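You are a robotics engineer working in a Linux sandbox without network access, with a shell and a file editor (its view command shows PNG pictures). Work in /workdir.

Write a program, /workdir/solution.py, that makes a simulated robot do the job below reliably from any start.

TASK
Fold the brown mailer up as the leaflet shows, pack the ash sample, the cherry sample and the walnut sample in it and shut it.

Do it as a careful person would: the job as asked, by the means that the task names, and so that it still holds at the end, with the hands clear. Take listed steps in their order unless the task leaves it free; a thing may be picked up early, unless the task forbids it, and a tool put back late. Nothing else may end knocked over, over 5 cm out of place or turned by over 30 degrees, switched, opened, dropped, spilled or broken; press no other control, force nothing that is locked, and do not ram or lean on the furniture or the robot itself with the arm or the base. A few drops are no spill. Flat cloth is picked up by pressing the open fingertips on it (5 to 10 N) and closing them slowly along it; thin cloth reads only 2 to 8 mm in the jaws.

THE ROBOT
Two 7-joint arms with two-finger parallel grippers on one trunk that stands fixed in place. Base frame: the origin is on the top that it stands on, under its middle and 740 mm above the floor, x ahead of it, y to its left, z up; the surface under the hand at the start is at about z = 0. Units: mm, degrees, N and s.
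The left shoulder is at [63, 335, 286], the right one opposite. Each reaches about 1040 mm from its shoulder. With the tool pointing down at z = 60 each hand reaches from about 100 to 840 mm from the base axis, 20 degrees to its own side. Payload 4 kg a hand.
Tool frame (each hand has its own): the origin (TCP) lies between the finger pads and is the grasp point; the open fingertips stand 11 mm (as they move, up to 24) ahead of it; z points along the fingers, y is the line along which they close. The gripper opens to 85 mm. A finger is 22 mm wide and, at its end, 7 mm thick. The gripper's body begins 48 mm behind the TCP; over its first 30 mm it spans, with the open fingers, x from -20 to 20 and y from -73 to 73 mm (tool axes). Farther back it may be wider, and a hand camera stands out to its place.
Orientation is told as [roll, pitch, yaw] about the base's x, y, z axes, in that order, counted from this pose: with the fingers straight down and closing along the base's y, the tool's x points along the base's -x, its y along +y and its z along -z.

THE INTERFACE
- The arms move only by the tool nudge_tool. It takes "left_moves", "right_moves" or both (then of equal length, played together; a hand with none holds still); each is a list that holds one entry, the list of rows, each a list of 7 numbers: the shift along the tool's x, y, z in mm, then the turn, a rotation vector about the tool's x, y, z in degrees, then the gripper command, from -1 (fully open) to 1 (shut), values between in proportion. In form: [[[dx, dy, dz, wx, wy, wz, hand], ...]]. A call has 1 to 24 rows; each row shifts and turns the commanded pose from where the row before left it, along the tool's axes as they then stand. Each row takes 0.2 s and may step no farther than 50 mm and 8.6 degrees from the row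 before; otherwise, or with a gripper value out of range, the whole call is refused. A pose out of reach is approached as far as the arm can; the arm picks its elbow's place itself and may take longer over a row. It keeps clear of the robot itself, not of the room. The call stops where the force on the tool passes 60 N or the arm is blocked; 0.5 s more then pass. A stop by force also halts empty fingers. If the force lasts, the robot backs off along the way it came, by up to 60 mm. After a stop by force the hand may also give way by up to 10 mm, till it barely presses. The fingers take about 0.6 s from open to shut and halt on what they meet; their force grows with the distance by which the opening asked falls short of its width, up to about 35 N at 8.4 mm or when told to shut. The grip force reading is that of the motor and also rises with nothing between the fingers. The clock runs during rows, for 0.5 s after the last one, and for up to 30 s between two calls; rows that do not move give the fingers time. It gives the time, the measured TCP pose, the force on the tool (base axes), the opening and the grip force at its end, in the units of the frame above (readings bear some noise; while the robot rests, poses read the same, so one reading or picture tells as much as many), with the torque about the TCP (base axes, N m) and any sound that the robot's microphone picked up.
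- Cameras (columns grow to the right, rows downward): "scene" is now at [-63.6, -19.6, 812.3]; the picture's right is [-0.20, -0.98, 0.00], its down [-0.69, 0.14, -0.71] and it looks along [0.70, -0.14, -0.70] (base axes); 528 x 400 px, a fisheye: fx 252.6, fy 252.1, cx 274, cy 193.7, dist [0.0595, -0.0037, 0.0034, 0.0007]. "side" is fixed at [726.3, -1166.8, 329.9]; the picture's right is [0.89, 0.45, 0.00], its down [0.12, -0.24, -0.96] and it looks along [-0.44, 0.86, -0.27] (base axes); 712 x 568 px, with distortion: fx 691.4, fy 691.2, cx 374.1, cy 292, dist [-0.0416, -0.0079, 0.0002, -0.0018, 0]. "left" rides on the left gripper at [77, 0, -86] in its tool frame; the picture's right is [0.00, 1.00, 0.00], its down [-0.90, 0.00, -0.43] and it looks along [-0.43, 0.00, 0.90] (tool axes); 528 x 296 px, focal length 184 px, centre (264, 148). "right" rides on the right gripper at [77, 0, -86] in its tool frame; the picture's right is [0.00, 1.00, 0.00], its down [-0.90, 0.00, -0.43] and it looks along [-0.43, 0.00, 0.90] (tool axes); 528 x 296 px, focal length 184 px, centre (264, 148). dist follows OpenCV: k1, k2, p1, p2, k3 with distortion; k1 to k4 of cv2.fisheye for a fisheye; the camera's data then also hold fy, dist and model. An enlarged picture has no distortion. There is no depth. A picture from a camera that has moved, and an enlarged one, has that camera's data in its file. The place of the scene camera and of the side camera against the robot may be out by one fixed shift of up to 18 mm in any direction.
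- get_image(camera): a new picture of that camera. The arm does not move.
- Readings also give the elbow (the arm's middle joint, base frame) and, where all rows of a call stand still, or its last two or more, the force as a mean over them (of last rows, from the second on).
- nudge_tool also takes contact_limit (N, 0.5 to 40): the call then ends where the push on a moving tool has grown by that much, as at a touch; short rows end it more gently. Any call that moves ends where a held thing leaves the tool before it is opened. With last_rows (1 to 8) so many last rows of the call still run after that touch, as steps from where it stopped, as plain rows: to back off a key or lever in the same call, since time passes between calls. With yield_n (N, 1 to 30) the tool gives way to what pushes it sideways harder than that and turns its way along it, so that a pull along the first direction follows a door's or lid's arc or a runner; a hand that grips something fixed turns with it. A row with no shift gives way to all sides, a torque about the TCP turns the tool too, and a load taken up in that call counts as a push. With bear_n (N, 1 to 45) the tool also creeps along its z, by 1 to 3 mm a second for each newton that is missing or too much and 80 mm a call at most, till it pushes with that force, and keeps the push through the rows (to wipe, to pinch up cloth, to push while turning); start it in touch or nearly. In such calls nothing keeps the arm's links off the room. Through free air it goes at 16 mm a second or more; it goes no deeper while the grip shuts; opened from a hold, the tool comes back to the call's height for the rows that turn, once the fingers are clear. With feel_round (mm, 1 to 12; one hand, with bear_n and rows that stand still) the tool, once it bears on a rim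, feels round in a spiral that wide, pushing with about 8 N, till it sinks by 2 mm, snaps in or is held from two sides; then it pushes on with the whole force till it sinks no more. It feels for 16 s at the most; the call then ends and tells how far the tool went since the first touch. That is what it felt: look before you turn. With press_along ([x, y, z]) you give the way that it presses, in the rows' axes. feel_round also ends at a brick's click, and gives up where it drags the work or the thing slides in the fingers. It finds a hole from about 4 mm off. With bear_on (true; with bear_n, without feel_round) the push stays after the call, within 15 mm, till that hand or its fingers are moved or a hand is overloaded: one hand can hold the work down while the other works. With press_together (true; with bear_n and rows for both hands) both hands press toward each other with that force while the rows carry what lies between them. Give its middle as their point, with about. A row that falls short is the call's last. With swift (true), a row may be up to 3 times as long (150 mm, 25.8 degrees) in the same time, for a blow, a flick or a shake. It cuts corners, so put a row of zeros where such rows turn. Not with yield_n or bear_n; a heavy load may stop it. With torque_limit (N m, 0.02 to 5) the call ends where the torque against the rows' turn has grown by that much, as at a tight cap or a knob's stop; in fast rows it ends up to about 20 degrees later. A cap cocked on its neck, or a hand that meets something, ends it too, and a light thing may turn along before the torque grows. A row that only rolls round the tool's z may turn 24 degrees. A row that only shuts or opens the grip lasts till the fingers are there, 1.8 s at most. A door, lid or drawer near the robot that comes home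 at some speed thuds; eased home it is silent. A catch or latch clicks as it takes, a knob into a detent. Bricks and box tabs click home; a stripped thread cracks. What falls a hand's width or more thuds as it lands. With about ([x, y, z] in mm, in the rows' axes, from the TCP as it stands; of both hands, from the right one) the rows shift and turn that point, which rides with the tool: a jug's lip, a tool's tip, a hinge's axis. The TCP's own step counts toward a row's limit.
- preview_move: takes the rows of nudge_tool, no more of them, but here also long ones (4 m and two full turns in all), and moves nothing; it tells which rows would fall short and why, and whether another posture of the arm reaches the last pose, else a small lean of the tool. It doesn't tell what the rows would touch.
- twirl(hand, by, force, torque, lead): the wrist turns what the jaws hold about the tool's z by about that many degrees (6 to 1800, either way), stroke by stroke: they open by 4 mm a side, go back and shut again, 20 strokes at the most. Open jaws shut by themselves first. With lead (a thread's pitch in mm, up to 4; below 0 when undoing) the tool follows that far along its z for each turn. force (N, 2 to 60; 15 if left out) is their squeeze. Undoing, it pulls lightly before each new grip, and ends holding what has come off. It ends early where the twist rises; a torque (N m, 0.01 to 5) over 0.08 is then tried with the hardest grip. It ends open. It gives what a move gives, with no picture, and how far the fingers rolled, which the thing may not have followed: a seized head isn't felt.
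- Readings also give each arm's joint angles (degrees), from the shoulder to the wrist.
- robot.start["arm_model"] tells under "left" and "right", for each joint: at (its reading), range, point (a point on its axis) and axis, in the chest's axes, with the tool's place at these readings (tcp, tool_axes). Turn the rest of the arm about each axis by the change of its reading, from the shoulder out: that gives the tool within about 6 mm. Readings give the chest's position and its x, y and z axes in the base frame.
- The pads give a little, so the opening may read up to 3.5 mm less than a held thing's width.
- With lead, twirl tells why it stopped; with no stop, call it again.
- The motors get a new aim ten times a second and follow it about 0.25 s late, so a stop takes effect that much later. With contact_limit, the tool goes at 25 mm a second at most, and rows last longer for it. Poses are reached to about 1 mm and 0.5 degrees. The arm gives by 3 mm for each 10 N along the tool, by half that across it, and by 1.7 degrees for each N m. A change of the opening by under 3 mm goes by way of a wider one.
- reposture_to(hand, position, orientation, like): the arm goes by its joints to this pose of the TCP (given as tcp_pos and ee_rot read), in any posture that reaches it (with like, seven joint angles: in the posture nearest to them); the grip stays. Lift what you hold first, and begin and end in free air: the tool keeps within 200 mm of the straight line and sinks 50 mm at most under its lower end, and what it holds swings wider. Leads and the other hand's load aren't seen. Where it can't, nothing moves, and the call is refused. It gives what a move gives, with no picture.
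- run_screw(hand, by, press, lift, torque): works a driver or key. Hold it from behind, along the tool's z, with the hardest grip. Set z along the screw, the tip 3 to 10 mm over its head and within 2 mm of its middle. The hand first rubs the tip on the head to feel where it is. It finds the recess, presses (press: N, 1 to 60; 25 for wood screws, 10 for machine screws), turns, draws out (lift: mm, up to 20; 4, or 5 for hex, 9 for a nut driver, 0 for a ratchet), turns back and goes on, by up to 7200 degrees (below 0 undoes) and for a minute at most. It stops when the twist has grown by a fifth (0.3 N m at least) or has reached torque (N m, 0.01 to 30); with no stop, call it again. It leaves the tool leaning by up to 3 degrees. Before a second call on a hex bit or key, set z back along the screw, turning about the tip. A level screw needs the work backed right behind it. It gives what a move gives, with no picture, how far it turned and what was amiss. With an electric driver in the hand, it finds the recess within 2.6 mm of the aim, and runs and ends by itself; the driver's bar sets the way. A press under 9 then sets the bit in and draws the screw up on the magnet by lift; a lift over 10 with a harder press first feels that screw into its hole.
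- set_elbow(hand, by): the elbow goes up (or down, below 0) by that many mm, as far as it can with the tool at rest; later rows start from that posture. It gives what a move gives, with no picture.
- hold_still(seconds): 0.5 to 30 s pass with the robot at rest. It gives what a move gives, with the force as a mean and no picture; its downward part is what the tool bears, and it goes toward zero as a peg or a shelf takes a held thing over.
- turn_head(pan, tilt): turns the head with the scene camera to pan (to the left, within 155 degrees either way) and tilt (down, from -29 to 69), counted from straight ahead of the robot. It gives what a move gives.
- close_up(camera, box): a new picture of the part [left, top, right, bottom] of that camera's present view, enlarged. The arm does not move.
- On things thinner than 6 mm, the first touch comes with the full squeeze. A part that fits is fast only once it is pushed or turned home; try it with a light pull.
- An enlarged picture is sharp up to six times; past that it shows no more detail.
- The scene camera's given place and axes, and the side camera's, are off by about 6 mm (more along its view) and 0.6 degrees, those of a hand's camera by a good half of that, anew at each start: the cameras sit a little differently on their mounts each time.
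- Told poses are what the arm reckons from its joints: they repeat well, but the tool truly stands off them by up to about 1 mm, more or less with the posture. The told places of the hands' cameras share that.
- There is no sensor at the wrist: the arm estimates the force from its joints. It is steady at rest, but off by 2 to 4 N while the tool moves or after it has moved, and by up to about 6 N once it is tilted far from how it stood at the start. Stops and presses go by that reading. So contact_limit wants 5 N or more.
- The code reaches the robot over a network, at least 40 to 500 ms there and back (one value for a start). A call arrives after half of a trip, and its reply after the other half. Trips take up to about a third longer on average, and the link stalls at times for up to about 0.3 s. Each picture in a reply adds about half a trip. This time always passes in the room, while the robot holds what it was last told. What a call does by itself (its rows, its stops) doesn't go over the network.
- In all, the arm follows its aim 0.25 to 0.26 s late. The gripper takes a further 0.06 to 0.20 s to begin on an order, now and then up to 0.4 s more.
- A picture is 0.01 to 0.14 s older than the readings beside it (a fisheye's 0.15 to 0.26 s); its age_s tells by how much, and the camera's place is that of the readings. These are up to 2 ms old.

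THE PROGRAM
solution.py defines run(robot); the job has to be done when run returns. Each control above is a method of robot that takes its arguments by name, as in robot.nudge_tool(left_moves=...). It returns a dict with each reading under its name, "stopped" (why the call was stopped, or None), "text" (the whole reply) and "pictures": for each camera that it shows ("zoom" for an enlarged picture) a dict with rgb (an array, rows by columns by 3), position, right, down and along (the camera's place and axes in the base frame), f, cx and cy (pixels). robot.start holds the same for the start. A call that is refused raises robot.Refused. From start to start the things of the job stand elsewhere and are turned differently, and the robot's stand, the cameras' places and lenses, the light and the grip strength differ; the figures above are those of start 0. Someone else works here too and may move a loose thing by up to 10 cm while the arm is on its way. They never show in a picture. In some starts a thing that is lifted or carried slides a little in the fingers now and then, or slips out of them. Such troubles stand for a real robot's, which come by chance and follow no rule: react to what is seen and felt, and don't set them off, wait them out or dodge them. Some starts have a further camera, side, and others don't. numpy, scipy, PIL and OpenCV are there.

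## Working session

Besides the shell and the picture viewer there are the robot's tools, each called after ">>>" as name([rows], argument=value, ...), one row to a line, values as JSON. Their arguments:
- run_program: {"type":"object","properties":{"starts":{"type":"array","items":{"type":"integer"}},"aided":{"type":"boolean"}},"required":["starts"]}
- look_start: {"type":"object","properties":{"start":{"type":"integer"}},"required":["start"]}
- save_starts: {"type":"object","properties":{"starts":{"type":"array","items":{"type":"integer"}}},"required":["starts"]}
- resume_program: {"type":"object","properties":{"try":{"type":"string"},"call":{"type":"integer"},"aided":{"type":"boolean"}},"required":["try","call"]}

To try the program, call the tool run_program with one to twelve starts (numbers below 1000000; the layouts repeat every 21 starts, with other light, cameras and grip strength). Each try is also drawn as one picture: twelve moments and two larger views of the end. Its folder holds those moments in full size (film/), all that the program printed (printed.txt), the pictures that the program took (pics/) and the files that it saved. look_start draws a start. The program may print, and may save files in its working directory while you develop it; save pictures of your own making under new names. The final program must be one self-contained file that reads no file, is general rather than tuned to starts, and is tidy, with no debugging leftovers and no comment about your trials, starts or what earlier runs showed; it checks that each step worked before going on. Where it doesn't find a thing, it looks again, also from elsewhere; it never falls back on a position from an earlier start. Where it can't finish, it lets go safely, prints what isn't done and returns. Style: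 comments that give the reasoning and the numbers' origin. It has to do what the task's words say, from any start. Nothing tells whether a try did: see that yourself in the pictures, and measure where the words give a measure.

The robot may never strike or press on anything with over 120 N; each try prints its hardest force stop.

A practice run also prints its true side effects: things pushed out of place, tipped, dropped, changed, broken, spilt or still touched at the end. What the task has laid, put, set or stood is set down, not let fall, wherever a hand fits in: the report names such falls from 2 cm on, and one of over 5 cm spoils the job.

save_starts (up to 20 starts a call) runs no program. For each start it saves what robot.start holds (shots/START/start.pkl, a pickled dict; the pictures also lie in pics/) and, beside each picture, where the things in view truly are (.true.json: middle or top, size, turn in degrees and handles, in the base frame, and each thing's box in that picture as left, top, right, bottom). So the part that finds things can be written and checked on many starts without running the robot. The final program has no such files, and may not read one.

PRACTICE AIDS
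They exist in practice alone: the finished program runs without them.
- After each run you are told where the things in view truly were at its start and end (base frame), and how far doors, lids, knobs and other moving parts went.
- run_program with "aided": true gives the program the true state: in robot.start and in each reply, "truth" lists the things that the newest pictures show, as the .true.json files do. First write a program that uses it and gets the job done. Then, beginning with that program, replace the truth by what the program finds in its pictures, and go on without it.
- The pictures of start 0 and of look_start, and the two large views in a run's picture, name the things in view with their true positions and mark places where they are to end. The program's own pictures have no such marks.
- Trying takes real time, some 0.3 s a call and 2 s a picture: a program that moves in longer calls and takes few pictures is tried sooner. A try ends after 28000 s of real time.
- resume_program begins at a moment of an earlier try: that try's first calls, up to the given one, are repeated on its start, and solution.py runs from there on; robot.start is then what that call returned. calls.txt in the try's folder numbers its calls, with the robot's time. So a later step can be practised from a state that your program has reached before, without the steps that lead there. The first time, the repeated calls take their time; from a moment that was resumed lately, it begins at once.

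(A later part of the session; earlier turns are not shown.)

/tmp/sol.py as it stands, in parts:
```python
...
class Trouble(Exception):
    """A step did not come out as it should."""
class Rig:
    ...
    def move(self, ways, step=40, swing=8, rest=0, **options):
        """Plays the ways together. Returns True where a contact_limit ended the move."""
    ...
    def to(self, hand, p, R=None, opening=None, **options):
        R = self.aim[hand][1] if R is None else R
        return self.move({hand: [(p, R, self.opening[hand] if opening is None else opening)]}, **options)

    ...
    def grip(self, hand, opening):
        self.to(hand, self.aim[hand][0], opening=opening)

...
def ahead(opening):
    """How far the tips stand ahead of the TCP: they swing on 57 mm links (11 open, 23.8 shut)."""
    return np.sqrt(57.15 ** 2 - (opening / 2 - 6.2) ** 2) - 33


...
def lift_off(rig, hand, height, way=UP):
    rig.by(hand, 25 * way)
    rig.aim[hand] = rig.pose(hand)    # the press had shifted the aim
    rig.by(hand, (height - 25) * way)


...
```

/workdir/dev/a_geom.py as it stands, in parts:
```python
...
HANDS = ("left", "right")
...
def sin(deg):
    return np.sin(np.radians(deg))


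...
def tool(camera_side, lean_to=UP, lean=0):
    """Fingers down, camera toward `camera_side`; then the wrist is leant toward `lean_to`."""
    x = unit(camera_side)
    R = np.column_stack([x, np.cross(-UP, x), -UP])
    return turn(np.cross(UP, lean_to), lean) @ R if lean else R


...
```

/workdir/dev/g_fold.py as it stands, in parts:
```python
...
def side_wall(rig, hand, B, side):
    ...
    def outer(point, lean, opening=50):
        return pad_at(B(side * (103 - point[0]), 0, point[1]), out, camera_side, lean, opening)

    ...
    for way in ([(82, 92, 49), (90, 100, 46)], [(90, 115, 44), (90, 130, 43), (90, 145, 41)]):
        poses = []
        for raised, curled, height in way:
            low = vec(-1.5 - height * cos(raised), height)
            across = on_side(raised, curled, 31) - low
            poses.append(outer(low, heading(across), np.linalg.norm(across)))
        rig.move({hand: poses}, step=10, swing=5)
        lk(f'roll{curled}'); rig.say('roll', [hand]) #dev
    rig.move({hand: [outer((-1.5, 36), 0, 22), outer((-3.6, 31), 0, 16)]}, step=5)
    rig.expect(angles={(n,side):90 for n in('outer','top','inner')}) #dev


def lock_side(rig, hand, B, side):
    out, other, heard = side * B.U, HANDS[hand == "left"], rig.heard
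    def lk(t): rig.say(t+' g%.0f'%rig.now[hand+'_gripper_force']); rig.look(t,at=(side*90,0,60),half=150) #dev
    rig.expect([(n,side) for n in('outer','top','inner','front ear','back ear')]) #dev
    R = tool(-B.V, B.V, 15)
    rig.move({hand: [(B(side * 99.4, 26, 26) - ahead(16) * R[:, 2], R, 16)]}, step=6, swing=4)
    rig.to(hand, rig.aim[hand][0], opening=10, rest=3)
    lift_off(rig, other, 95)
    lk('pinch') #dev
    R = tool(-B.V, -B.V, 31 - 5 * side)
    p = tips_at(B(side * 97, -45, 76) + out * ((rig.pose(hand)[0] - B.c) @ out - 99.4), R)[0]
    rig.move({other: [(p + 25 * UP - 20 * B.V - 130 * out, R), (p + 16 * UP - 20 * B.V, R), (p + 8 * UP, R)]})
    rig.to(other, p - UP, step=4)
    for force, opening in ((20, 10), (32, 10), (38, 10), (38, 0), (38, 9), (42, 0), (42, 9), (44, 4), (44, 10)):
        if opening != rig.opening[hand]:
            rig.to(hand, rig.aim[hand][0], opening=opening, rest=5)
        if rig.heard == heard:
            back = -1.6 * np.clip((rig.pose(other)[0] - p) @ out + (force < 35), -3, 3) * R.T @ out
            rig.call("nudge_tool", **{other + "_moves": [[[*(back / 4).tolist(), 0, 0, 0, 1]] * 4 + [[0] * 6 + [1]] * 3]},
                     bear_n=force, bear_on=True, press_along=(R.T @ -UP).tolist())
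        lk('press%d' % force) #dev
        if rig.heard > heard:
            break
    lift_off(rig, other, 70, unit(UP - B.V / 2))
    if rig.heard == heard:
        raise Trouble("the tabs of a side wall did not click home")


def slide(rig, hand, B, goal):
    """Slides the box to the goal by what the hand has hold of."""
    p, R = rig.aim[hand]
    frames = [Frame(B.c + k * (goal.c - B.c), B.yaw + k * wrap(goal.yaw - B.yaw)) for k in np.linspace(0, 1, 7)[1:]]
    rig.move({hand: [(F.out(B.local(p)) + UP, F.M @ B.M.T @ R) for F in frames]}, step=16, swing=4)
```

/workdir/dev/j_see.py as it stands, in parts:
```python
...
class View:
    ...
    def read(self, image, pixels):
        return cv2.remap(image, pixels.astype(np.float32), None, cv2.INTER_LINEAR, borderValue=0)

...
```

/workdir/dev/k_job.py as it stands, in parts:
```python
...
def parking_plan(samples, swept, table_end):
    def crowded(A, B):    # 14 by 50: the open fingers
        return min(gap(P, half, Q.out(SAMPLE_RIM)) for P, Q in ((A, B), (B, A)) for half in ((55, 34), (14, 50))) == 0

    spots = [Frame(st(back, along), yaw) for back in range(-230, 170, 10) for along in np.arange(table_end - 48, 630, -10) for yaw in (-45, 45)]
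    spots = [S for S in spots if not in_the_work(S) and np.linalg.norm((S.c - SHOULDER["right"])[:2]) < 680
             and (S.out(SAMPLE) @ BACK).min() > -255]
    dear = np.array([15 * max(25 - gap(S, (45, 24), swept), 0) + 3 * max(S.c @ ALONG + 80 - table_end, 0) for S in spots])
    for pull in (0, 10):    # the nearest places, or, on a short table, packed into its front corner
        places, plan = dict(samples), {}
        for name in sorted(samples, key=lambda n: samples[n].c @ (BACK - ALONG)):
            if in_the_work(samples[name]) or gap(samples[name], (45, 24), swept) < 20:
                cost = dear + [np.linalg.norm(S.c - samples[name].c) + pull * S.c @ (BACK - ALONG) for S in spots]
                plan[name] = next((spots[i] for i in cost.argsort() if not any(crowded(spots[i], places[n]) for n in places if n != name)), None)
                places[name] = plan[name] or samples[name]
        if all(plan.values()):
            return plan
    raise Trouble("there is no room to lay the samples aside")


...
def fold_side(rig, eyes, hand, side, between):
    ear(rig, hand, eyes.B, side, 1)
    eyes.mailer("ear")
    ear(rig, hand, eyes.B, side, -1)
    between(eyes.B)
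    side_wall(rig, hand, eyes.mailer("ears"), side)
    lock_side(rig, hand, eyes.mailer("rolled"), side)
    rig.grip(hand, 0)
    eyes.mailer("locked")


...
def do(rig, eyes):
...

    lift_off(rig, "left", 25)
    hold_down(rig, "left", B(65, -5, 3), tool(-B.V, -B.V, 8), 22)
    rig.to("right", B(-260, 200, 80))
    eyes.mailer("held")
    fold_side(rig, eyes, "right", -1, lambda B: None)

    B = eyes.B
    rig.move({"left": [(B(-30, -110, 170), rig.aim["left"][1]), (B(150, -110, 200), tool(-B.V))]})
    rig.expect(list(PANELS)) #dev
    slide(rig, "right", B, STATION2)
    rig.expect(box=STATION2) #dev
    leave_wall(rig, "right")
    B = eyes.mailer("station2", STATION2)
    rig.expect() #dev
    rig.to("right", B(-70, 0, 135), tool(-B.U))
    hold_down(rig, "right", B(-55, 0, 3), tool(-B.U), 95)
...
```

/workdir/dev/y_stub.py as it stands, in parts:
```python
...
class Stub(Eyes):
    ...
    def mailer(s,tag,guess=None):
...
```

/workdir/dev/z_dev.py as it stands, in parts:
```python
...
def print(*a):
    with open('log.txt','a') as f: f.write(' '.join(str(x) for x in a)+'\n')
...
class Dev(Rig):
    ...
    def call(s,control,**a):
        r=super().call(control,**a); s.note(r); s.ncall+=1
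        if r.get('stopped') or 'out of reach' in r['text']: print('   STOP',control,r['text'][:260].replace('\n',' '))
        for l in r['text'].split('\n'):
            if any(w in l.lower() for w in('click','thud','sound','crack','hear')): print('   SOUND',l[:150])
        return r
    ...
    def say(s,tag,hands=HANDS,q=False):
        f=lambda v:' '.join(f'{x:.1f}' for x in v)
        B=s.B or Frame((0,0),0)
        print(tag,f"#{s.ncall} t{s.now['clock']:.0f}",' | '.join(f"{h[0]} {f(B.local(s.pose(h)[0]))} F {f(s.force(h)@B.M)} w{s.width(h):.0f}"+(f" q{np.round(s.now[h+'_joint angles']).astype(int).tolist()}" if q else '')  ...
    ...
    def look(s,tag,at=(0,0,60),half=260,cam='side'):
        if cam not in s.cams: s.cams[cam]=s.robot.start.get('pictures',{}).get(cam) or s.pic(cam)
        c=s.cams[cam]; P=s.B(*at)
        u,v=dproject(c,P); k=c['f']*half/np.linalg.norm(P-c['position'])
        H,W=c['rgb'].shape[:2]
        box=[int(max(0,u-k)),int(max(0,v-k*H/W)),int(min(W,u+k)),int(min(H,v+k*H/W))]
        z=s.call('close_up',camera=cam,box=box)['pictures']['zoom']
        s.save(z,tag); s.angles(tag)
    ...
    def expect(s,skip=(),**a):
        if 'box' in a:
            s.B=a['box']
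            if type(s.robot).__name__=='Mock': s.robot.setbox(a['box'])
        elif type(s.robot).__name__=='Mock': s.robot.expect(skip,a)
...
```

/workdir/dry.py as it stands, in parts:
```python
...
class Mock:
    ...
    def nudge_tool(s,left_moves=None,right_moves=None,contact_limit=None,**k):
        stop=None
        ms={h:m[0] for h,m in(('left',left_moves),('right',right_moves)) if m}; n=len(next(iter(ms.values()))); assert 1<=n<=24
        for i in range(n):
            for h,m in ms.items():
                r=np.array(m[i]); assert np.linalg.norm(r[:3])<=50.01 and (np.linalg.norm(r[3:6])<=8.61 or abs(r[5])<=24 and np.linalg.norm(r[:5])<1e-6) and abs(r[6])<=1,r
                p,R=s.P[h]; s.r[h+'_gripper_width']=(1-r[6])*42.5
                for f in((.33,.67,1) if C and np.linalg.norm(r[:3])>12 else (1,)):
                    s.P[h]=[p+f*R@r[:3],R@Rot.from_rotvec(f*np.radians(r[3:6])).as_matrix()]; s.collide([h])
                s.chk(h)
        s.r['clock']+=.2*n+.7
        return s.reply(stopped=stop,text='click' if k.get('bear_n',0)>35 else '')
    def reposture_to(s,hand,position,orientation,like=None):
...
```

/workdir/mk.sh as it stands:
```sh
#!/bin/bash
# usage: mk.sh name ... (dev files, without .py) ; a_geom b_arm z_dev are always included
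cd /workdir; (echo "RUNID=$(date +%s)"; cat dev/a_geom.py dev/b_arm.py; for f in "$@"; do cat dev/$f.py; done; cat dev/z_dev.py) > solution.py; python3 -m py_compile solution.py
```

View /workdir/pics/sheet.png

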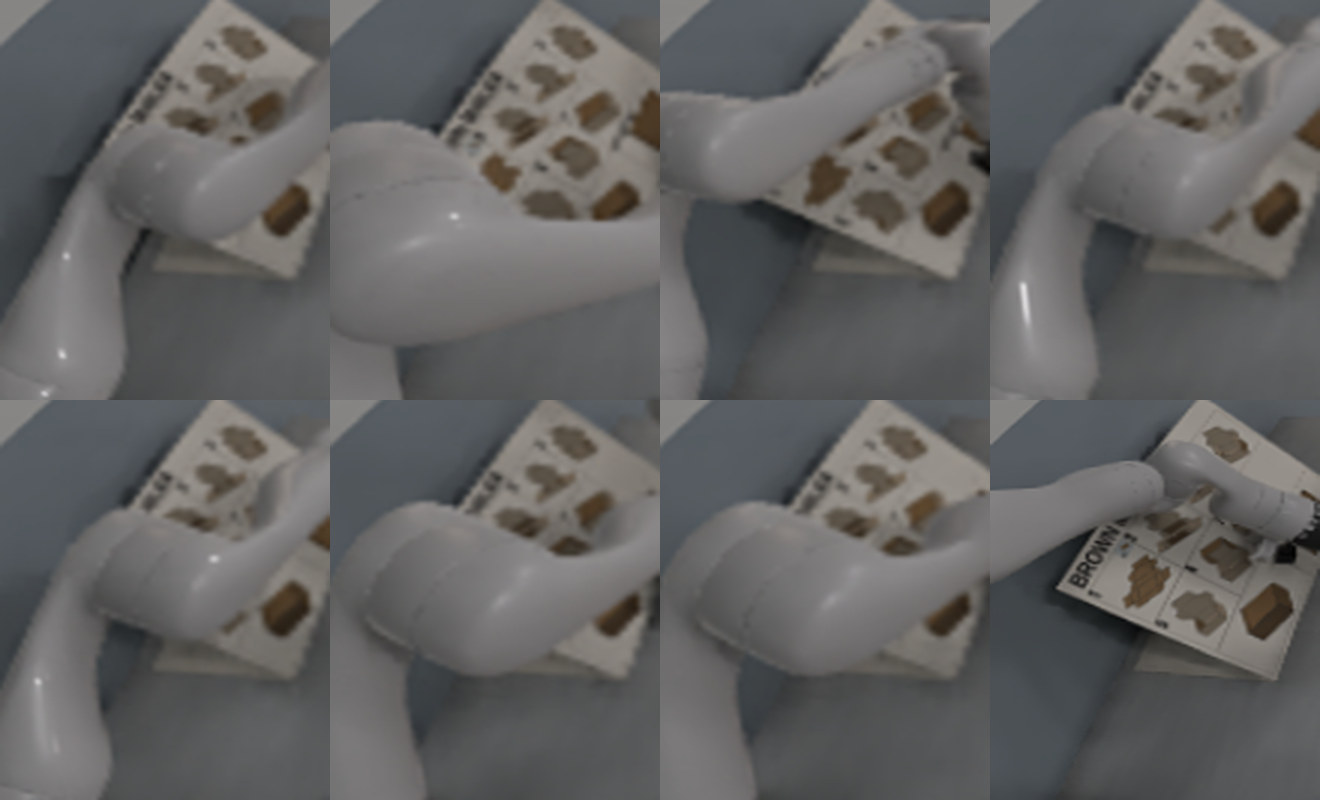

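```bash
cd /workdir && python3 - <<'EOF'
import re
s=open('dev/g_fold.py').read()
a=s.index("    rig.move({hand: [outer((-1.5, 36), 0, 22)"); b=s.index("    rig.expect(angles={(n,side):90")
s=s[:a]+s[b:]
a=s.index("def lock_side"); b=s.index("def slide")
s=s[:a]+'''def lock_side(rig, hand, B, side):
    def lk(t): rig.say(t+' g%.0f'%rig.now[hand+'_gripper_force'],[hand]); rig.look(t,at=(side*90,0,60),half=150) #dev
    rig.expect([(n,side) for n in('outer','top','inner','front ear','back ear')]) #dev

    def astride(z, opening, lean=28, v=-22):
        R = tool(-B.V, B.V, lean)
        return B(side * (104.5 - max(opening, 10) / 2), v, z + 11 * sin(lean)) - ahead(opening) * R[:, 2], R, opening

    heard, z = rig.heard, 0
    rig.move({hand: [astride(42, 36, 6, -3), astride(36, 41), astride(14, 42)]}, step=6, swing=4)
    rig.move({hand: [astride(13, w) for w in (36, 30, 24, 20)] + [astride(z, 17)]}, step=3, rest=3)
    lk('palm') #dev
    for force in (42, 46, 48, 50, 50, 52, 52, 52):
        z = max(z - np.clip((force - rig.force(hand)[2]) / 3, -3, 5), -22)
        rig.move({hand: [astride(z, 14)] * 2 + [astride(z, 5)] * 4 + [astride(z, 13)] * 5}, step=3)
        lk('press%d aim %.0f' % (force, z)) #dev
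        if rig.heard > heard:
            break
    rig.move({hand: [astride(14, 15), astride(30, 15, 15, 0)]}, step=6, swing=4)
    if rig.heard == heard:
        raise Trouble("the tabs of a side wall did not click home")


'''+s[b:]
open('dev/g_fold.py','w').write(s)
s=open('dev/k_job.py').read()
s=s.replace('''    rig.grip(hand, 0)
    eyes.mailer("locked")''','''    rig.grip(hand, 0)
    lift_off(rig, HANDS[hand == "left"], 110)
    eyes.mailer("locked")''')
s=s.replace('''rig.move({"left": [(B(-30, -110, 170), rig.aim["left"][1]), (B(150, -110, 200), tool(-B.V))]})''','''rig.to("left", B(150, -110, 200), tool(-B.V))''')
s=s.replace("np.arange(table_end - 48, 630, -10)","np.arange(table_end - 36, 630, -10)")
open('dev/k_job.py','w').write(s)
s=open('dev/z_dev.py').read()
s=s.replace("print('   STOP',control,r['text'][:260].replace('\\n',' '))","print('   STOP #%d'%s.ncall,control,r.get('stopped'),r['text'][max(0,r['text'].find('out of reach')-80):][:200].replace('\\n',' ') if 'out of reach' in r['text'] else '')")
open('dev/z_dev.py','w').write(s)
s=open('dry.py').read()
s=s.replace("text='click' if k.get('bear_n',0)>35 else ''","text='click' if any(abs(r[6]-(1-5/42.5))<1e-6 for m in ms.values() for r in m) else ''")
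open('dry.py','w').write(s)
EOF
./mk.sh c_blank h_model d_steer f_prim g_fold i_shut j_see k_job y_stub && R=1 timeout 250 python3 dry.py 17 | cut -c1-900; END=745 timeout 200 python3 dry.py 2 | cut -c1-200
```

```text
ok
calls 250 clock 527 elbow s max 329
WORST (joint+20, wall-30) right joint 26 #14; left leaflet 27 #28; hand hand 6 #32; right leaflet 30 #71; left joint 33 #115; left wall 25 #112; left mast 29 #116; left arm right 27 #134
ok
calls 278 clock 572 elbow s max 329
```

>>> run_program(starts=[2,4,9,6,10,16], aided=true)

```text
start 2: the program ran to its end; ended at 340 s after 185 calls; force stops 0; side effects: sample box is still touched; sample box left side is still touched; sample box left inner is still touched; picture: runs/051_start2/film.png
truly, at the start (base frame, mm): brown mailer middle [192.0, -204.0, 2.0], turned -111.0 degrees; ash sample middle [377.0, -560.0, 8.0], turned 95.0 degrees; brown mailer inside top [196.0, -205.0, 3.0], turned -111.0 degrees; cherry sample middle [274.0, -473.0, 8.0], turned 91.0 degrees; walnut sample middle [543.0, -425.0, 8.0], turned 22.0 degrees; leaflet middle [495.0, -13.0, 133.0], turned -44.0 degrees; brown mailer left lid wing middle [412.0, -160.0, 2.0], turned to 0.0 degrees (shut 90.0, open 0.0); brown mailer left back ear middle [325.0, -117.0, 2.0], turned to 0.0 degrees (shut 90.0, open 0.0); brown mailer left inner wall middle [267.0, -4.0, 2.0], turned to 0.0 degrees (shut 90.0, open 0.0); brown mailer left wall top middle [254.0, -39.0, 2.0], turned to 0.0 degrees (shut 90.0, open 0.0); brown mailer lid middle [370.0, -270.0, 2.0], turned to -0.0 degrees (shut 90.0, open 0.0); brown mailer left outer wall middle [240.0, -75.0, 2.0], turned to 0.0 degrees (shut 90.0, open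 0.0); brown mailer tuck flap middle [455.0, -302.0, 2.0], turned to -0.0 degrees (shut 90.0, open 0.0); brown mailer back wall middle [282.0, -237.0, 2.0], turned to -0.0 degrees (shut 90.0, open 0.0); brown mailer right lid wing middle [330.0, -381.0, 2.0], turned to 0.0 degrees (shut 90.0, open 0.0); brown mailer left front ear middle [148.0, -51.0, 2.0], turned to -0.0 degrees (shut 90.0, open 0.0)
truly, at the end (base frame, mm): brown mailer middle [335.0, -298.0, 2.0], turned 150.0 degrees; ash sample middle [340.0, -666.0, 8.0], turned 135.0 degrees; brown mailer inside top [333.0, -302.0, 3.0], turned 150.0 degrees; cherry sample middle [397.0, -610.0, 8.0], turned 135.0 degrees; walnut sample middle [454.0, -554.0, 8.0], turned -45.0 degrees; brown mailer left wall top middle [421.0, -348.0, 73.0], turned to 55.1 degrees (shut 90.0, open 0.0); brown mailer left inner wall middle [415.0, -344.0, 41.0], turned to 116.4 degrees (shut 90.0, open 0.0); brown mailer left outer wall middle [424.0, -349.0, 36.0], turned to 90.3 degrees (shut 90.0, open 0.0); brown mailer left back ear middle [402.0, -381.0, 38.0], turned to 90.0 degrees (shut 90.0, open 0.0); brown mailer left front ear middle [440.0, -314.0, 38.0], turned to 90.0 degrees (shut 90.0, open 0.0); brown mailer right outer wall middle [215.0, -230.0, 2.0], turned to 0.1 degrees (shut 90.0, open 0.0); brown mailer front wall middle [367.0, -241.0, 36.0], turned to 83.0 degrees (shut 90.0, open 0.0); brown mailer right front ear middle [258.0, -176.0, 34.0], turned to -6.2 degrees (shut 90.0, open 0.0); brown mailer back wall middle [302.0, -355.0, 36.0], turned to 82.5 degrees (shut 90.0, open 0.0); brown mailer right back ear middle [188.0, -304.0, 33.0], turned to -26.1 degrees (shut 90.0, open 0.0); brown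 mailer right wall top middle [182.0, -211.0, 2.0], turned to -0.1 degrees (shut 90.0, open 0.0)
truly, parts that move: brown mailer left lid wing turns from 90 (shut) to 0 (open) degrees: 0 at the start, 0 to 0.1 on the way, 0.1 at the end; brown mailer left back ear turns from 90 (shut) to 0 (open) degrees: 0 at the start, -51.7 to 152.4 on the way, 90 at the end; brown mailer left inner wall turns from 90 (shut) to 0 (open) degrees: 0 at the start, 0 to 128.4 on the way, 116.4 at the end; brown mailer left wall top turns from 90 (shut) to 0 (open) degrees: 0 at the start, -0.5 to 69.8 on the way, 55.1 at the end; brown mailer lid turns from 90 (shut) to 0 (open) degrees: -0 at the start, -75.4 to 11.8 on the way, -38.6 at the end; brown mailer left outer wall turns from 90 (shut) to 0 (open) degrees: 0 at the start, 0 to 91 on the way, 90.3 at the end; brown mailer tuck flap turns from 90 (shut) to 0 (open) degrees: -0 at the start, -0 to 20.3 on the way, 12.2 at the end; brown mailer back wall turns from 90 (shut) to 0 (open) degrees: -0 at the start, -0 to 153 on the way, 82.5 at the end

start 4: the program ran to its end; ended at 277 s after 142 calls; force stops 0; side effects: sample box is still touched; sample box left side is still touched; sample box left inner is still touched; picture: runs/051_start4/film.png
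truly, at the start (base frame, mm): brown mailer middle [315.0, -347.0, 2.0], turned 89.0 degrees; ash sample middle [493.0, -685.0, 8.0], turned -119.0 degrees; brown mailer inside top [311.0, -347.0, 3.0], turned 89.0 degrees; cherry sample middle [687.0, -565.0, 8.0], turned 4.0 degrees; walnut sample middle [568.0, -421.0, 8.0], turned 159.0 degrees; brown mailer left front ear middle [407.0, -476.0, 2.0], turned to -0.0 degrees (shut 90.0, open 0.0); brown mailer front wall middle [411.0, -349.0, 2.0], turned to 0.0 degrees (shut 90.0, open 0.0); brown mailer left outer wall middle [313.0, -485.0, 2.0], turned to 0.0 degrees (shut 90.0, open 0.0); brown mailer left wall top middle [312.0, -523.0, 2.0], turned to 0.0 degrees (shut 90.0, open 0.0); brown mailer left inner wall middle [311.0, -560.0, 2.0], turned to 0.0 degrees (shut 90.0, open 0.0); leaflet middle [581.0, -117.0, 133.0], turned -43.0 degrees; brown mailer right inner wall middle [319.0, -134.0, 2.0], turned to 0.0 degrees (shut 90.0, open 0.0); brown mailer left back ear middle [218.0, -473.0, 2.0], turned to 0.0 degrees (shut 90.0, open 0.0); brown mailer right wall top middle [319.0, -171.0, 2.0], turned to 0.0 degrees (shut 90.0, open 0.0); brown mailer right front ear middle [412.0, -221.0, 2.0], turned to -0.0 degrees (shut 90.0, open 0.0); brown mailer back wall middle [219.0, -345.0, 2.0], turned to -0.0 degrees (shut 90.0, open 0.0)
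truly, at the end (base frame, mm): brown mailer middle [336.0, -297.0, 2.0], turned 149.0 degrees; ash sample middle [493.0, -685.0, 8.0], turned -119.0 degrees; brown mailer inside top [333.0, -301.0, 3.0], turned 149.0 degrees; cherry sample middle [687.0, -565.0, 8.0], turned 4.0 degrees; walnut sample middle [652.0, -483.0, 8.0], turned -135.0 degrees; brown mailer left inner wall middle [415.0, -344.0, 41.0], turned to 114.5 degrees (shut 90.0, open 0.0); brown mailer left wall top middle [422.0, -349.0, 73.0], turned to 56.1 degrees (shut 90.0, open 0.0); brown mailer left outer wall middle [424.0, -350.0, 36.0], turned to 89.9 degrees (shut 90.0, open 0.0); brown mailer left back ear middle [402.0, -382.0, 38.0], turned to 89.6 degrees (shut 90.0, open 0.0); brown mailer left front ear middle [441.0, -316.0, 38.0], turned to 89.7 degrees (shut 90.0, open 0.0); brown mailer right outer wall middle [217.0, -227.0, 2.0], turned to 0.1 degrees (shut 90.0, open 0.0); brown mailer front wall middle [369.0, -241.0, 36.0], turned to 83.1 degrees (shut 90.0, open 0.0); brown mailer right front ear middle [261.0, -173.0, 34.0], turned to -6.1 degrees (shut 90.0, open 0.0); brown mailer back wall middle [302.0, -354.0, 36.0], turned to 82.3 degrees (shut 90.0, open 0.0); brown mailer right back ear middle [189.0, -299.0, 33.0], turned to -23.1 degrees (shut 90.0, open 0.0); brown mailer right wall top middle [184.0, -207.0, 2.0], turned to -0.1 degrees (shut 90.0, open 0.0)
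truly, parts that move: brown mailer left front ear turns from 90 (shut) to 0 (open) degrees: -0 at the start, -17.9 to 151.1 on the way, 89.7 at the end; brown mailer front wall turns from 90 (shut) to 0 (open) degrees: 0 at the start, 0 to 142.9 on the way, 83.1 at the end; brown mailer left outer wall turns from 90 (shut) to 0 (open) degrees: 0 at the start, -0.1 to 91.9 on the way, 89.9 at the end; brown mailer left wall top turns from 90 (shut) to 0 (open) degrees: 0 at the start, -0.4 to 70.1 on the way, 56.1 at the end; brown mailer left inner wall turns from 90 (shut) to 0 (open) degrees: 0 at the start, -0.1 to 123.8 on the way, 114.5 at the end; brown mailer right inner wall turns from 90 (shut) to 0 (open) degrees: 0 at the start, -0.1 to 0 on the way, -0.1 at the end; brown mailer left back ear turns from 90 (shut) to 0 (open) degrees: 0 at the start, -46.9 to 150.9 on the way, 89.6 at the end; brown mailer right wall top turns from 90 (shut) to 0 (open) degrees: 0 at the start, -0.1 to 0 on the way, -0.1 at the end

start 9: the program ran to its end; ended at 699 s after 423 calls; force stops 0; side effects: none; picture: runs/051_start9/film.png
truly, at the start (base frame, mm): brown mailer middle [238.0, -400.0, 2.0], turned -55.0 degrees; ash sample middle [484.0, -556.0, 8.0], turned -66.0 degrees; brown mailer inside top [241.0, -398.0, 3.0], turned -55.0 degrees; cherry sample middle [575.0, -677.0, 8.0], turned -133.0 degrees; walnut sample middle [588.0, -494.0, 8.0], turned 49.0 degrees; leaflet middle [560.0, -78.0, 133.0], turned -45.0 degrees; brown mailer right inner wall middle [359.0, -576.0, 2.0], turned to 0.0 degrees (shut 90.0, open 0.0); brown mailer right wall top middle [338.0, -545.0, 2.0], turned to 0.0 degrees (shut 90.0, open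 0.0); brown mailer right back ear middle [388.0, -451.0, 2.0], turned to 0.0 degrees (shut 90.0, open 0.0); brown mailer right outer wall middle [316.0, -514.0, 2.0], turned to 0.0 degrees (shut 90.0, open 0.0); brown mailer right lid wing middle [462.0, -389.0, 2.0], turned to 0.0 degrees (shut 90.0, open 0.0); brown mailer right front ear middle [232.0, -559.0, 2.0], turned to -0.0 degrees (shut 90.0, open 0.0); brown mailer back wall middle [317.0, -345.0, 2.0], turned to -0.0 degrees (shut 90.0, open 0.0); brown mailer lid middle [395.0, -292.0, 2.0], turned to -0.0 degrees (shut 90.0, open 0.0); brown mailer tuck flap middle [469.0, -240.0, 2.0], turned to -0.0 degrees (shut 90.0, open 0.0); brown mailer front wall middle [159.0, -455.0, 2.0], turned to 0.0 degrees (shut 90.0, open 0.0)
truly, at the end (base frame, mm): brown mailer middle [463.0, -422.0, 2.0], turned 89.0 degrees; ash sample middle [457.0, -369.0, 11.0], turned 0.0 degrees; brown mailer inside top [459.0, -422.0, 3.0], turned 89.0 degrees; cherry sample middle [457.0, -475.0, 11.0], turned 180.0 degrees; walnut sample middle [458.0, -421.0, 11.0], turned 0.0 degrees; brown mailer right wall top middle [464.0, -322.0, 71.0], turned to 79.0 degrees (shut 90.0, open 0.0); brown mailer lid middle [456.0, -422.0, 70.0], turned to 95.2 degrees (shut 90.0, open 0.0); brown mailer right outer wall middle [464.0, -319.0, 36.0], turned to 89.6 degrees (shut 90.0, open 0.0); brown mailer right front ear middle [502.0, -322.0, 37.0], turned to 89.5 degrees (shut 90.0, open 0.0); brown mailer right lid wing middle [457.0, -330.0, 44.0], turned to 89.1 degrees (shut 90.0, open 0.0); brown mailer right inner wall middle [464.0, -326.0, 38.0], turned to 100.3 degrees (shut 90.0, open 0.0); brown mailer right back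 ear middle [428.0, -322.0, 37.0], turned to 89.5 degrees (shut 90.0, open 0.0); brown mailer left wall top middle [462.0, -522.0, 71.0], turned to 80.5 degrees (shut 90.0, open 0.0); leaflet middle [560.0, -78.0, 133.0], turned -45.0 degrees; brown mailer tuck flap middle [519.0, -423.0, 39.0], turned to 83.4 degrees (shut 90.0, open 0.0); brown mailer front wall middle [529.0, -423.0, 36.0], turned to 83.9 degrees (shut 90.0, open 0.0)
truly, parts that move: brown mailer right inner wall turns from 90 (shut) to 0 (open) degrees: 0 at the start, 0 to 129.5 on the way, 100.3 at the end; brown mailer right wall top turns from 90 (shut) to 0 (open) degrees: 0 at the start, 0 to 85.2 on the way, 79 at the end; brown mailer right back ear turns from 90 (shut) to 0 (open) degrees: 0 at the start, -51.8 to 151.5 on the way, 89.5 at the end; brown mailer right outer wall turns from 90 (shut) to 0 (open) degrees: 0 at the start, 0 to 90.6 on the way, 89.6 at the end; brown mailer right lid wing turns from 90 (shut) to 0 (open) degrees: 0 at the start, 0 to 152.8 on the way, 89.1 at the end; brown mailer right front ear turns from 90 (shut) to 0 (open) degrees: -0 at the start, -19.2 to 152.7 on the way, 89.5 at the end; brown mailer back wall turns from 90 (shut) to 0 (open) degrees: -0 at the start, -0 to 153.1 on the way, 85.1 at the end; brown mailer lid turns from 90 (shut) to 0 (open) degrees: -0 at the start, -75 to 95.2 on the way, 95.2 at the end

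start 6: the program ran to its end; ended at 502 s after 223 calls; force stops 0; side effects: sample box is still touched; sample box right inner is still touched; picture: runs/051_start6/film.png
truly, at the start (base frame, mm): brown mailer middle [288.0, -393.0, 2.0], turned -80.0 degrees; ash sample middle [420.0, -694.0, 8.0], turned 10.0 degrees; brown mailer inside top [292.0, -392.0, 3.0], turned -80.0 degrees; cherry sample middle [515.0, -591.0, 8.0], turned -83.0 degrees; walnut sample middle [635.0, -537.0, 8.0], turned 85.0 degrees; leaflet middle [589.0, -114.0, 133.0], turned -46.0 degrees; brown mailer right back ear middle [403.0, -502.0, 2.0], turned to 0.0 degrees (shut 90.0, open 0.0); brown mailer right lid wing middle [496.0, -476.0, 2.0], turned to 0.0 degrees (shut 90.0, open 0.0); brown mailer right inner wall middle [325.0, -602.0, 2.0], turned to 0.0 degrees (shut 90.0, open 0.0); brown mailer right wall top middle [318.0, -566.0, 2.0], turned to 0.0 degrees (shut 90.0, open 0.0); brown mailer left inner wall middle [251.0, -183.0, 2.0], turned to 0.0 degrees (shut 90.0, open 0.0); brown mailer right outer wall middle [312.0, -529.0, 2.0], turned to 0.0 degrees (shut 90.0, open 0.0); brown mailer left back ear middle [359.0, -251.0, 2.0], turned to 0.0 degrees (shut 90.0, open 0.0); brown mailer left wall top middle [257.0, -219.0, 2.0], turned to 0.0 degrees (shut 90.0, open 0.0); brown mailer left lid wing middle [455.0, -243.0, 2.0], turned to 0.0 degrees (shut 90.0, open 0.0); brown mailer left outer wall middle [264.0, -257.0, 2.0], turned to 0.0 degrees (shut 90.0, open 0.0)
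truly, at the end (base frame, mm): brown mailer middle [414.0, -382.0, 2.0], turned 119.0 degrees; ash sample middle [420.0, -694.0, 8.0], turned 10.0 degrees; brown mailer inside top [411.0, -384.0, 3.0], turned 119.0 degrees; cherry sample middle [534.0, -605.0, 8.0], turned 45.0 degrees; walnut sample middle [635.0, -537.0, 8.0], turned 85.0 degrees; brown mailer right wall top middle [365.0, -294.0, 73.0], turned to 54.1 degrees (shut 90.0, open 0.0); brown mailer right inner wall middle [368.0, -300.0, 41.0], turned to 119.9 degrees (shut 90.0, open 0.0); brown mailer right outer wall middle [364.0, -292.0, 36.0], turned to 90.2 degrees (shut 90.0, open 0.0); brown mailer right back ear middle [333.0, -313.0, 37.0], turned to 89.8 degrees (shut 90.0, open 0.0); brown mailer left inner wall middle [461.0, -466.0, 37.0], turned to 97.1 degrees (shut 90.0, open 0.0); brown mailer right front ear middle [398.0, -276.0, 37.0], turned to 89.8 degrees (shut 90.0, open 0.0); brown mailer left outer wall middle [465.0, -472.0, 36.0], turned to 89.6 degrees (shut 90.0, open 0.0); brown mailer left front ear middle [496.0, -451.0, 37.0], turned to 89.5 degrees (shut 90.0, open 0.0); brown mailer left back ear middle [430.0, -487.0, 37.0], turned to 89.5 degrees (shut 90.0, open 0.0); brown mailer left wall top middle [463.0, -469.0, 71.0], turned to 82.3 degrees (shut 90.0, open 0.0); brown mailer front wall middle [471.0, -350.0, 36.0], turned to 84.2 degrees (shut 90.0, open 0.0)
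truly, parts that move: brown mailer right back ear turns from 90 (shut) to 0 (open) degrees: 0 at the start, -44.5 to 151.7 on the way, 89.8 at the end; brown mailer right lid wing turns from 90 (shut) to 0 (open) degrees: 0 at the start, -0.2 to 0 on the way, 0 at the end; brown mailer right inner wall turns from 90 (shut) to 0 (open) degrees: 0 at the start, -0.1 to 129.6 on the way, 119.9 at the end; brown mailer right wall top turns from 90 (shut) to 0 (open) degrees: 0 at the start, -0.1 to 68.8 on the way, 54.1 at the end; brown mailer left inner wall turns from 90 (shut) to 0 (open) degrees: 0 at the start, 0 to 123.7 on the way, 97.1 at the end; brown mailer right outer wall turns from 90 (shut) to 0 (open) degrees: 0 at the start, 0 to 90.7 on the way, 90.2 at the end; brown mailer left back ear turns from 90 (shut) to 0 (open) degrees: 0 at the start, -44.5 to 151 on the way, 89.5 at the end; brown mailer left wall top turns from 90 (shut) to 0 (open) degrees: 0 at the start, -0.4 to 86.1 on the way, 82.3 at the end

start 10: the program ran to its end; ended at 489 s after 242 calls; force stops 0; side effects: sample box is still touched; sample box right inner is still touched; picture: runs/051_start10/film.png
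truly, at the start (base frame, mm): brown mailer middle [309.0, -400.0, 2.0], turned 30.0 degrees; ash sample middle [408.0, -641.0, 8.0], turned 80.0 degrees; brown mailer inside top [307.0, -396.0, 3.0], turned 30.0 degrees; cherry sample middle [602.0, -519.0, 8.0], turned 71.0 degrees; walnut sample middle [487.0, -564.0, 8.0], turned 112.0 degrees; leaflet middle [579.0, -108.0, 133.0], turned -49.0 degrees; brown mailer front wall middle [356.0, -483.0, 2.0], turned to 0.0 degrees (shut 90.0, open 0.0); brown mailer right front ear middle [466.0, -419.0, 2.0], turned to -0.0 degrees (shut 90.0, open 0.0); brown mailer right outer wall middle [429.0, -332.0, 2.0], turned to 0.0 degrees (shut 90.0, open 0.0); brown mailer right wall top middle [462.0, -313.0, 2.0], turned to 0.0 degrees (shut 90.0, open 0.0); brown mailer left front ear middle [244.0, -545.0, 2.0], turned to -0.0 degrees (shut 90.0, open 0.0); brown mailer right inner wall middle [494.0, -294.0, 2.0], turned to 0.0 degrees (shut 90.0, open 0.0); brown mailer back wall middle [261.0, -316.0, 2.0], turned to -0.0 degrees (shut 90.0, open 0.0); brown mailer right back ear middle [373.0, -254.0, 2.0], turned to 0.0 degrees (shut 90.0, open 0.0); brown mailer left outer wall middle [189.0, -468.0, 2.0], turned to -0.0 degrees (shut 90.0, open 0.0); brown mailer left wall top middle [156.0, -486.0, 2.0], turned to -0.0 degrees (shut 90.0, open 0.0)
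truly, at the end (base frame, mm): brown mailer middle [413.0, -382.0, 2.0], turned 119.0 degrees; ash sample middle [432.0, -657.0, 8.0], turned -135.0 degrees; brown mailer inside top [409.0, -384.0, 3.0], turned 119.0 degrees; cherry sample middle [608.0, -524.0, 8.0], turned -135.0 degrees; walnut sample middle [530.0, -601.0, 8.0], turned 135.0 degrees; brown mailer right inner wall middle [367.0, -299.0, 40.0], turned to 120.6 degrees (shut 90.0, open 0.0); brown mailer right wall top middle [364.0, -295.0, 73.0], turned to 55.0 degrees (shut 90.0, open 0.0); brown mailer right outer wall middle [363.0, -292.0, 36.0], turned to 90.3 degrees (shut 90.0, open 0.0); brown mailer right back ear middle [332.0, -313.0, 37.0], turned to 89.9 degrees (shut 90.0, open 0.0); brown mailer left inner wall middle [459.0, -467.0, 37.0], turned to 94.7 degrees (shut 90.0, open 0.0); brown mailer right front ear middle [397.0, -277.0, 37.0], turned to 89.9 degrees (shut 90.0, open 0.0); brown mailer left outer wall middle [463.0, -473.0, 36.0], turned to 89.6 degrees (shut 90.0, open 0.0); brown mailer left front ear middle [494.0, -452.0, 37.0], turned to 89.5 degrees (shut 90.0, open 0.0); brown mailer left back ear middle [429.0, -488.0, 37.0], turned to 89.5 degrees (shut 90.0, open 0.0); brown mailer left wall top middle [461.0, -470.0, 71.0], turned to 84.7 degrees (shut 90.0, open 0.0); brown mailer front wall middle [469.0, -351.0, 36.0], turned to 84.5 degrees (shut 90.0, open 0.0)
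truly, parts that move: brown mailer front wall turns from 90 (shut) to 0 (open) degrees: 0 at the start, -0.3 to 143.3 on the way, 84.5 at the end; brown mailer right front ear turns from 90 (shut) to 0 (open) degrees: -0 at the start, -19 to 154 on the way, 89.9 at the end; brown mailer right outer wall turns from 90 (shut) to 0 (open) degrees: 0 at the start, 0 to 90.6 on the way, 90.3 at the end; brown mailer right wall top turns from 90 (shut) to 0 (open) degrees: 0 at the start, -0.1 to 71.4 on the way, 55 at the end; brown mailer left front ear turns from 90 (shut) to 0 (open) degrees: -0 at the start, -19 to 153.9 on the way, 89.5 at the end; brown mailer right inner wall turns from 90 (shut) to 0 (open) degrees: 0 at the start, -0.1 to 128.3 on the way, 120.6 at the end; brown mailer back wall turns from 90 (shut) to 0 (open) degrees: -0 at the start, -0 to 151.6 on the way, 84.2 at the end; brown mailer right back ear turns from 90 (shut) to 0 (open) degrees: 0 at the start, -46.7 to 153.2 on the way, 89.9 at the end

start 16: the program ran to its end; ended at 744 s after 418 calls; force stops 0; side effects: none; picture: runs/051_start16/film.png
truly, at the start (base frame, mm): brown mailer middle [280.0, -393.0, 2.0], turned -73.0 degrees; ash sample middle [507.0, -560.0, 8.0], turned -16.0 degrees; brown mailer inside top [284.0, -392.0, 3.0], turned -73.0 degrees; cherry sample middle [697.0, -540.0, 8.0], turned -124.0 degrees; walnut sample middle [593.0, -491.0, 8.0], turned 156.0 degrees; leaflet middle [529.0, -57.0, 133.0], turned -41.0 degrees; brown mailer right lid wing middle [497.0, -451.0, 2.0], turned to 0.0 degrees (shut 90.0, open 0.0); brown mailer right back ear middle [408.0, -488.0, 2.0], turned to 0.0 degrees (shut 90.0, open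 0.0); brown mailer left lid wing middle [429.0, -226.0, 2.0], turned to 0.0 degrees (shut 90.0, open 0.0); brown mailer right wall top middle [331.0, -562.0, 2.0], turned to 0.0 degrees (shut 90.0, open 0.0); brown mailer right inner wall middle [342.0, -598.0, 2.0], turned to 0.0 degrees (shut 90.0, open 0.0); brown mailer right outer wall middle [320.0, -526.0, 2.0], turned to 0.0 degrees (shut 90.0, open 0.0); brown mailer lid middle [463.0, -338.0, 2.0], turned to -0.0 degrees (shut 90.0, open 0.0); brown mailer back wall middle [372.0, -366.0, 2.0], turned to -0.0 degrees (shut 90.0, open 0.0); brown mailer left back ear middle [334.0, -244.0, 2.0], turned to 0.0 degrees (shut 90.0, open 0.0); brown mailer tuck flap middle [549.0, -312.0, 2.0], turned to -0.0 degrees (shut 90.0, open 0.0)
truly, at the end (base frame, mm): brown mailer middle [462.0, -423.0, 2.0], turned 89.0 degrees; ash sample middle [455.0, -364.0, 11.0], turned -1.0 degrees; brown mailer inside top [458.0, -423.0, 3.0], turned 89.0 degrees; cherry sample middle [455.0, -483.0, 11.0], turned 179.0 degrees; walnut sample middle [456.0, -424.0, 11.0], turned 179.0 degrees; brown mailer right wall top middle [463.0, -323.0, 71.0], turned to 78.4 degrees (shut 90.0, open 0.0); brown mailer lid middle [454.0, -423.0, 68.0], turned to 97.1 degrees (shut 90.0, open 0.0); brown mailer right outer wall middle [463.0, -319.0, 36.0], turned to 89.7 degrees (shut 90.0, open 0.0); brown mailer right front ear middle [500.0, -323.0, 37.0], turned to 89.5 degrees (shut 90.0, open 0.0); brown mailer right inner wall middle [463.0, -326.0, 38.0], turned to 100.9 degrees (shut 90.0, open 0.0); brown mailer right lid wing middle [454.0, -331.0, 42.0], turned to 90.2 degrees (shut 90.0, open 0.0); brown mailer right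 back ear middle [426.0, -322.0, 37.0], turned to 89.5 degrees (shut 90.0, open 0.0); brown mailer left wall top middle [461.0, -523.0, 71.0], turned to 80.8 degrees (shut 90.0, open 0.0); brown mailer tuck flap middle [517.0, -423.0, 35.0], turned to 81.8 degrees (shut 90.0, open 0.0); brown mailer front wall middle [527.0, -423.0, 36.0], turned to 84.0 degrees (shut 90.0, open 0.0); leaflet middle [529.0, -57.0, 133.0], turned -41.0 degrees
truly, parts that move: brown mailer right lid wing turns from 90 (shut) to 0 (open) degrees: 0 at the start, 0 to 151.9 on the way, 90.2 at the end; brown mailer right back ear turns from 90 (shut) to 0 (open) degrees: 0 at the start, -55.3 to 152 on the way, 89.5 at the end; brown mailer left lid wing turns from 90 (shut) to 0 (open) degrees: 0 at the start, -0.1 to 153.2 on the way, 90.8 at the end; brown mailer right wall top turns from 90 (shut) to 0 (open) degrees: 0 at the start, 0 to 83.3 on the way, 78.4 at the end; brown mailer right inner wall turns from 90 (shut) to 0 (open) degrees: 0 at the start, 0 to 129.5 on the way, 100.9 at the end; brown mailer right outer wall turns from 90 (shut) to 0 (open) degrees: 0 at the start, 0 to 90.5 on the way, 89.7 at the end; brown mailer lid turns from 90 (shut) to 0 (open) degrees: -0 at the start, -76 to 97.1 on the way, 97.1 at the end; brown mailer back wall turns from 90 (shut) to 0 (open) degrees: -0 at the start, -0 to 154.1 on the way, 85.1 at the end
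```

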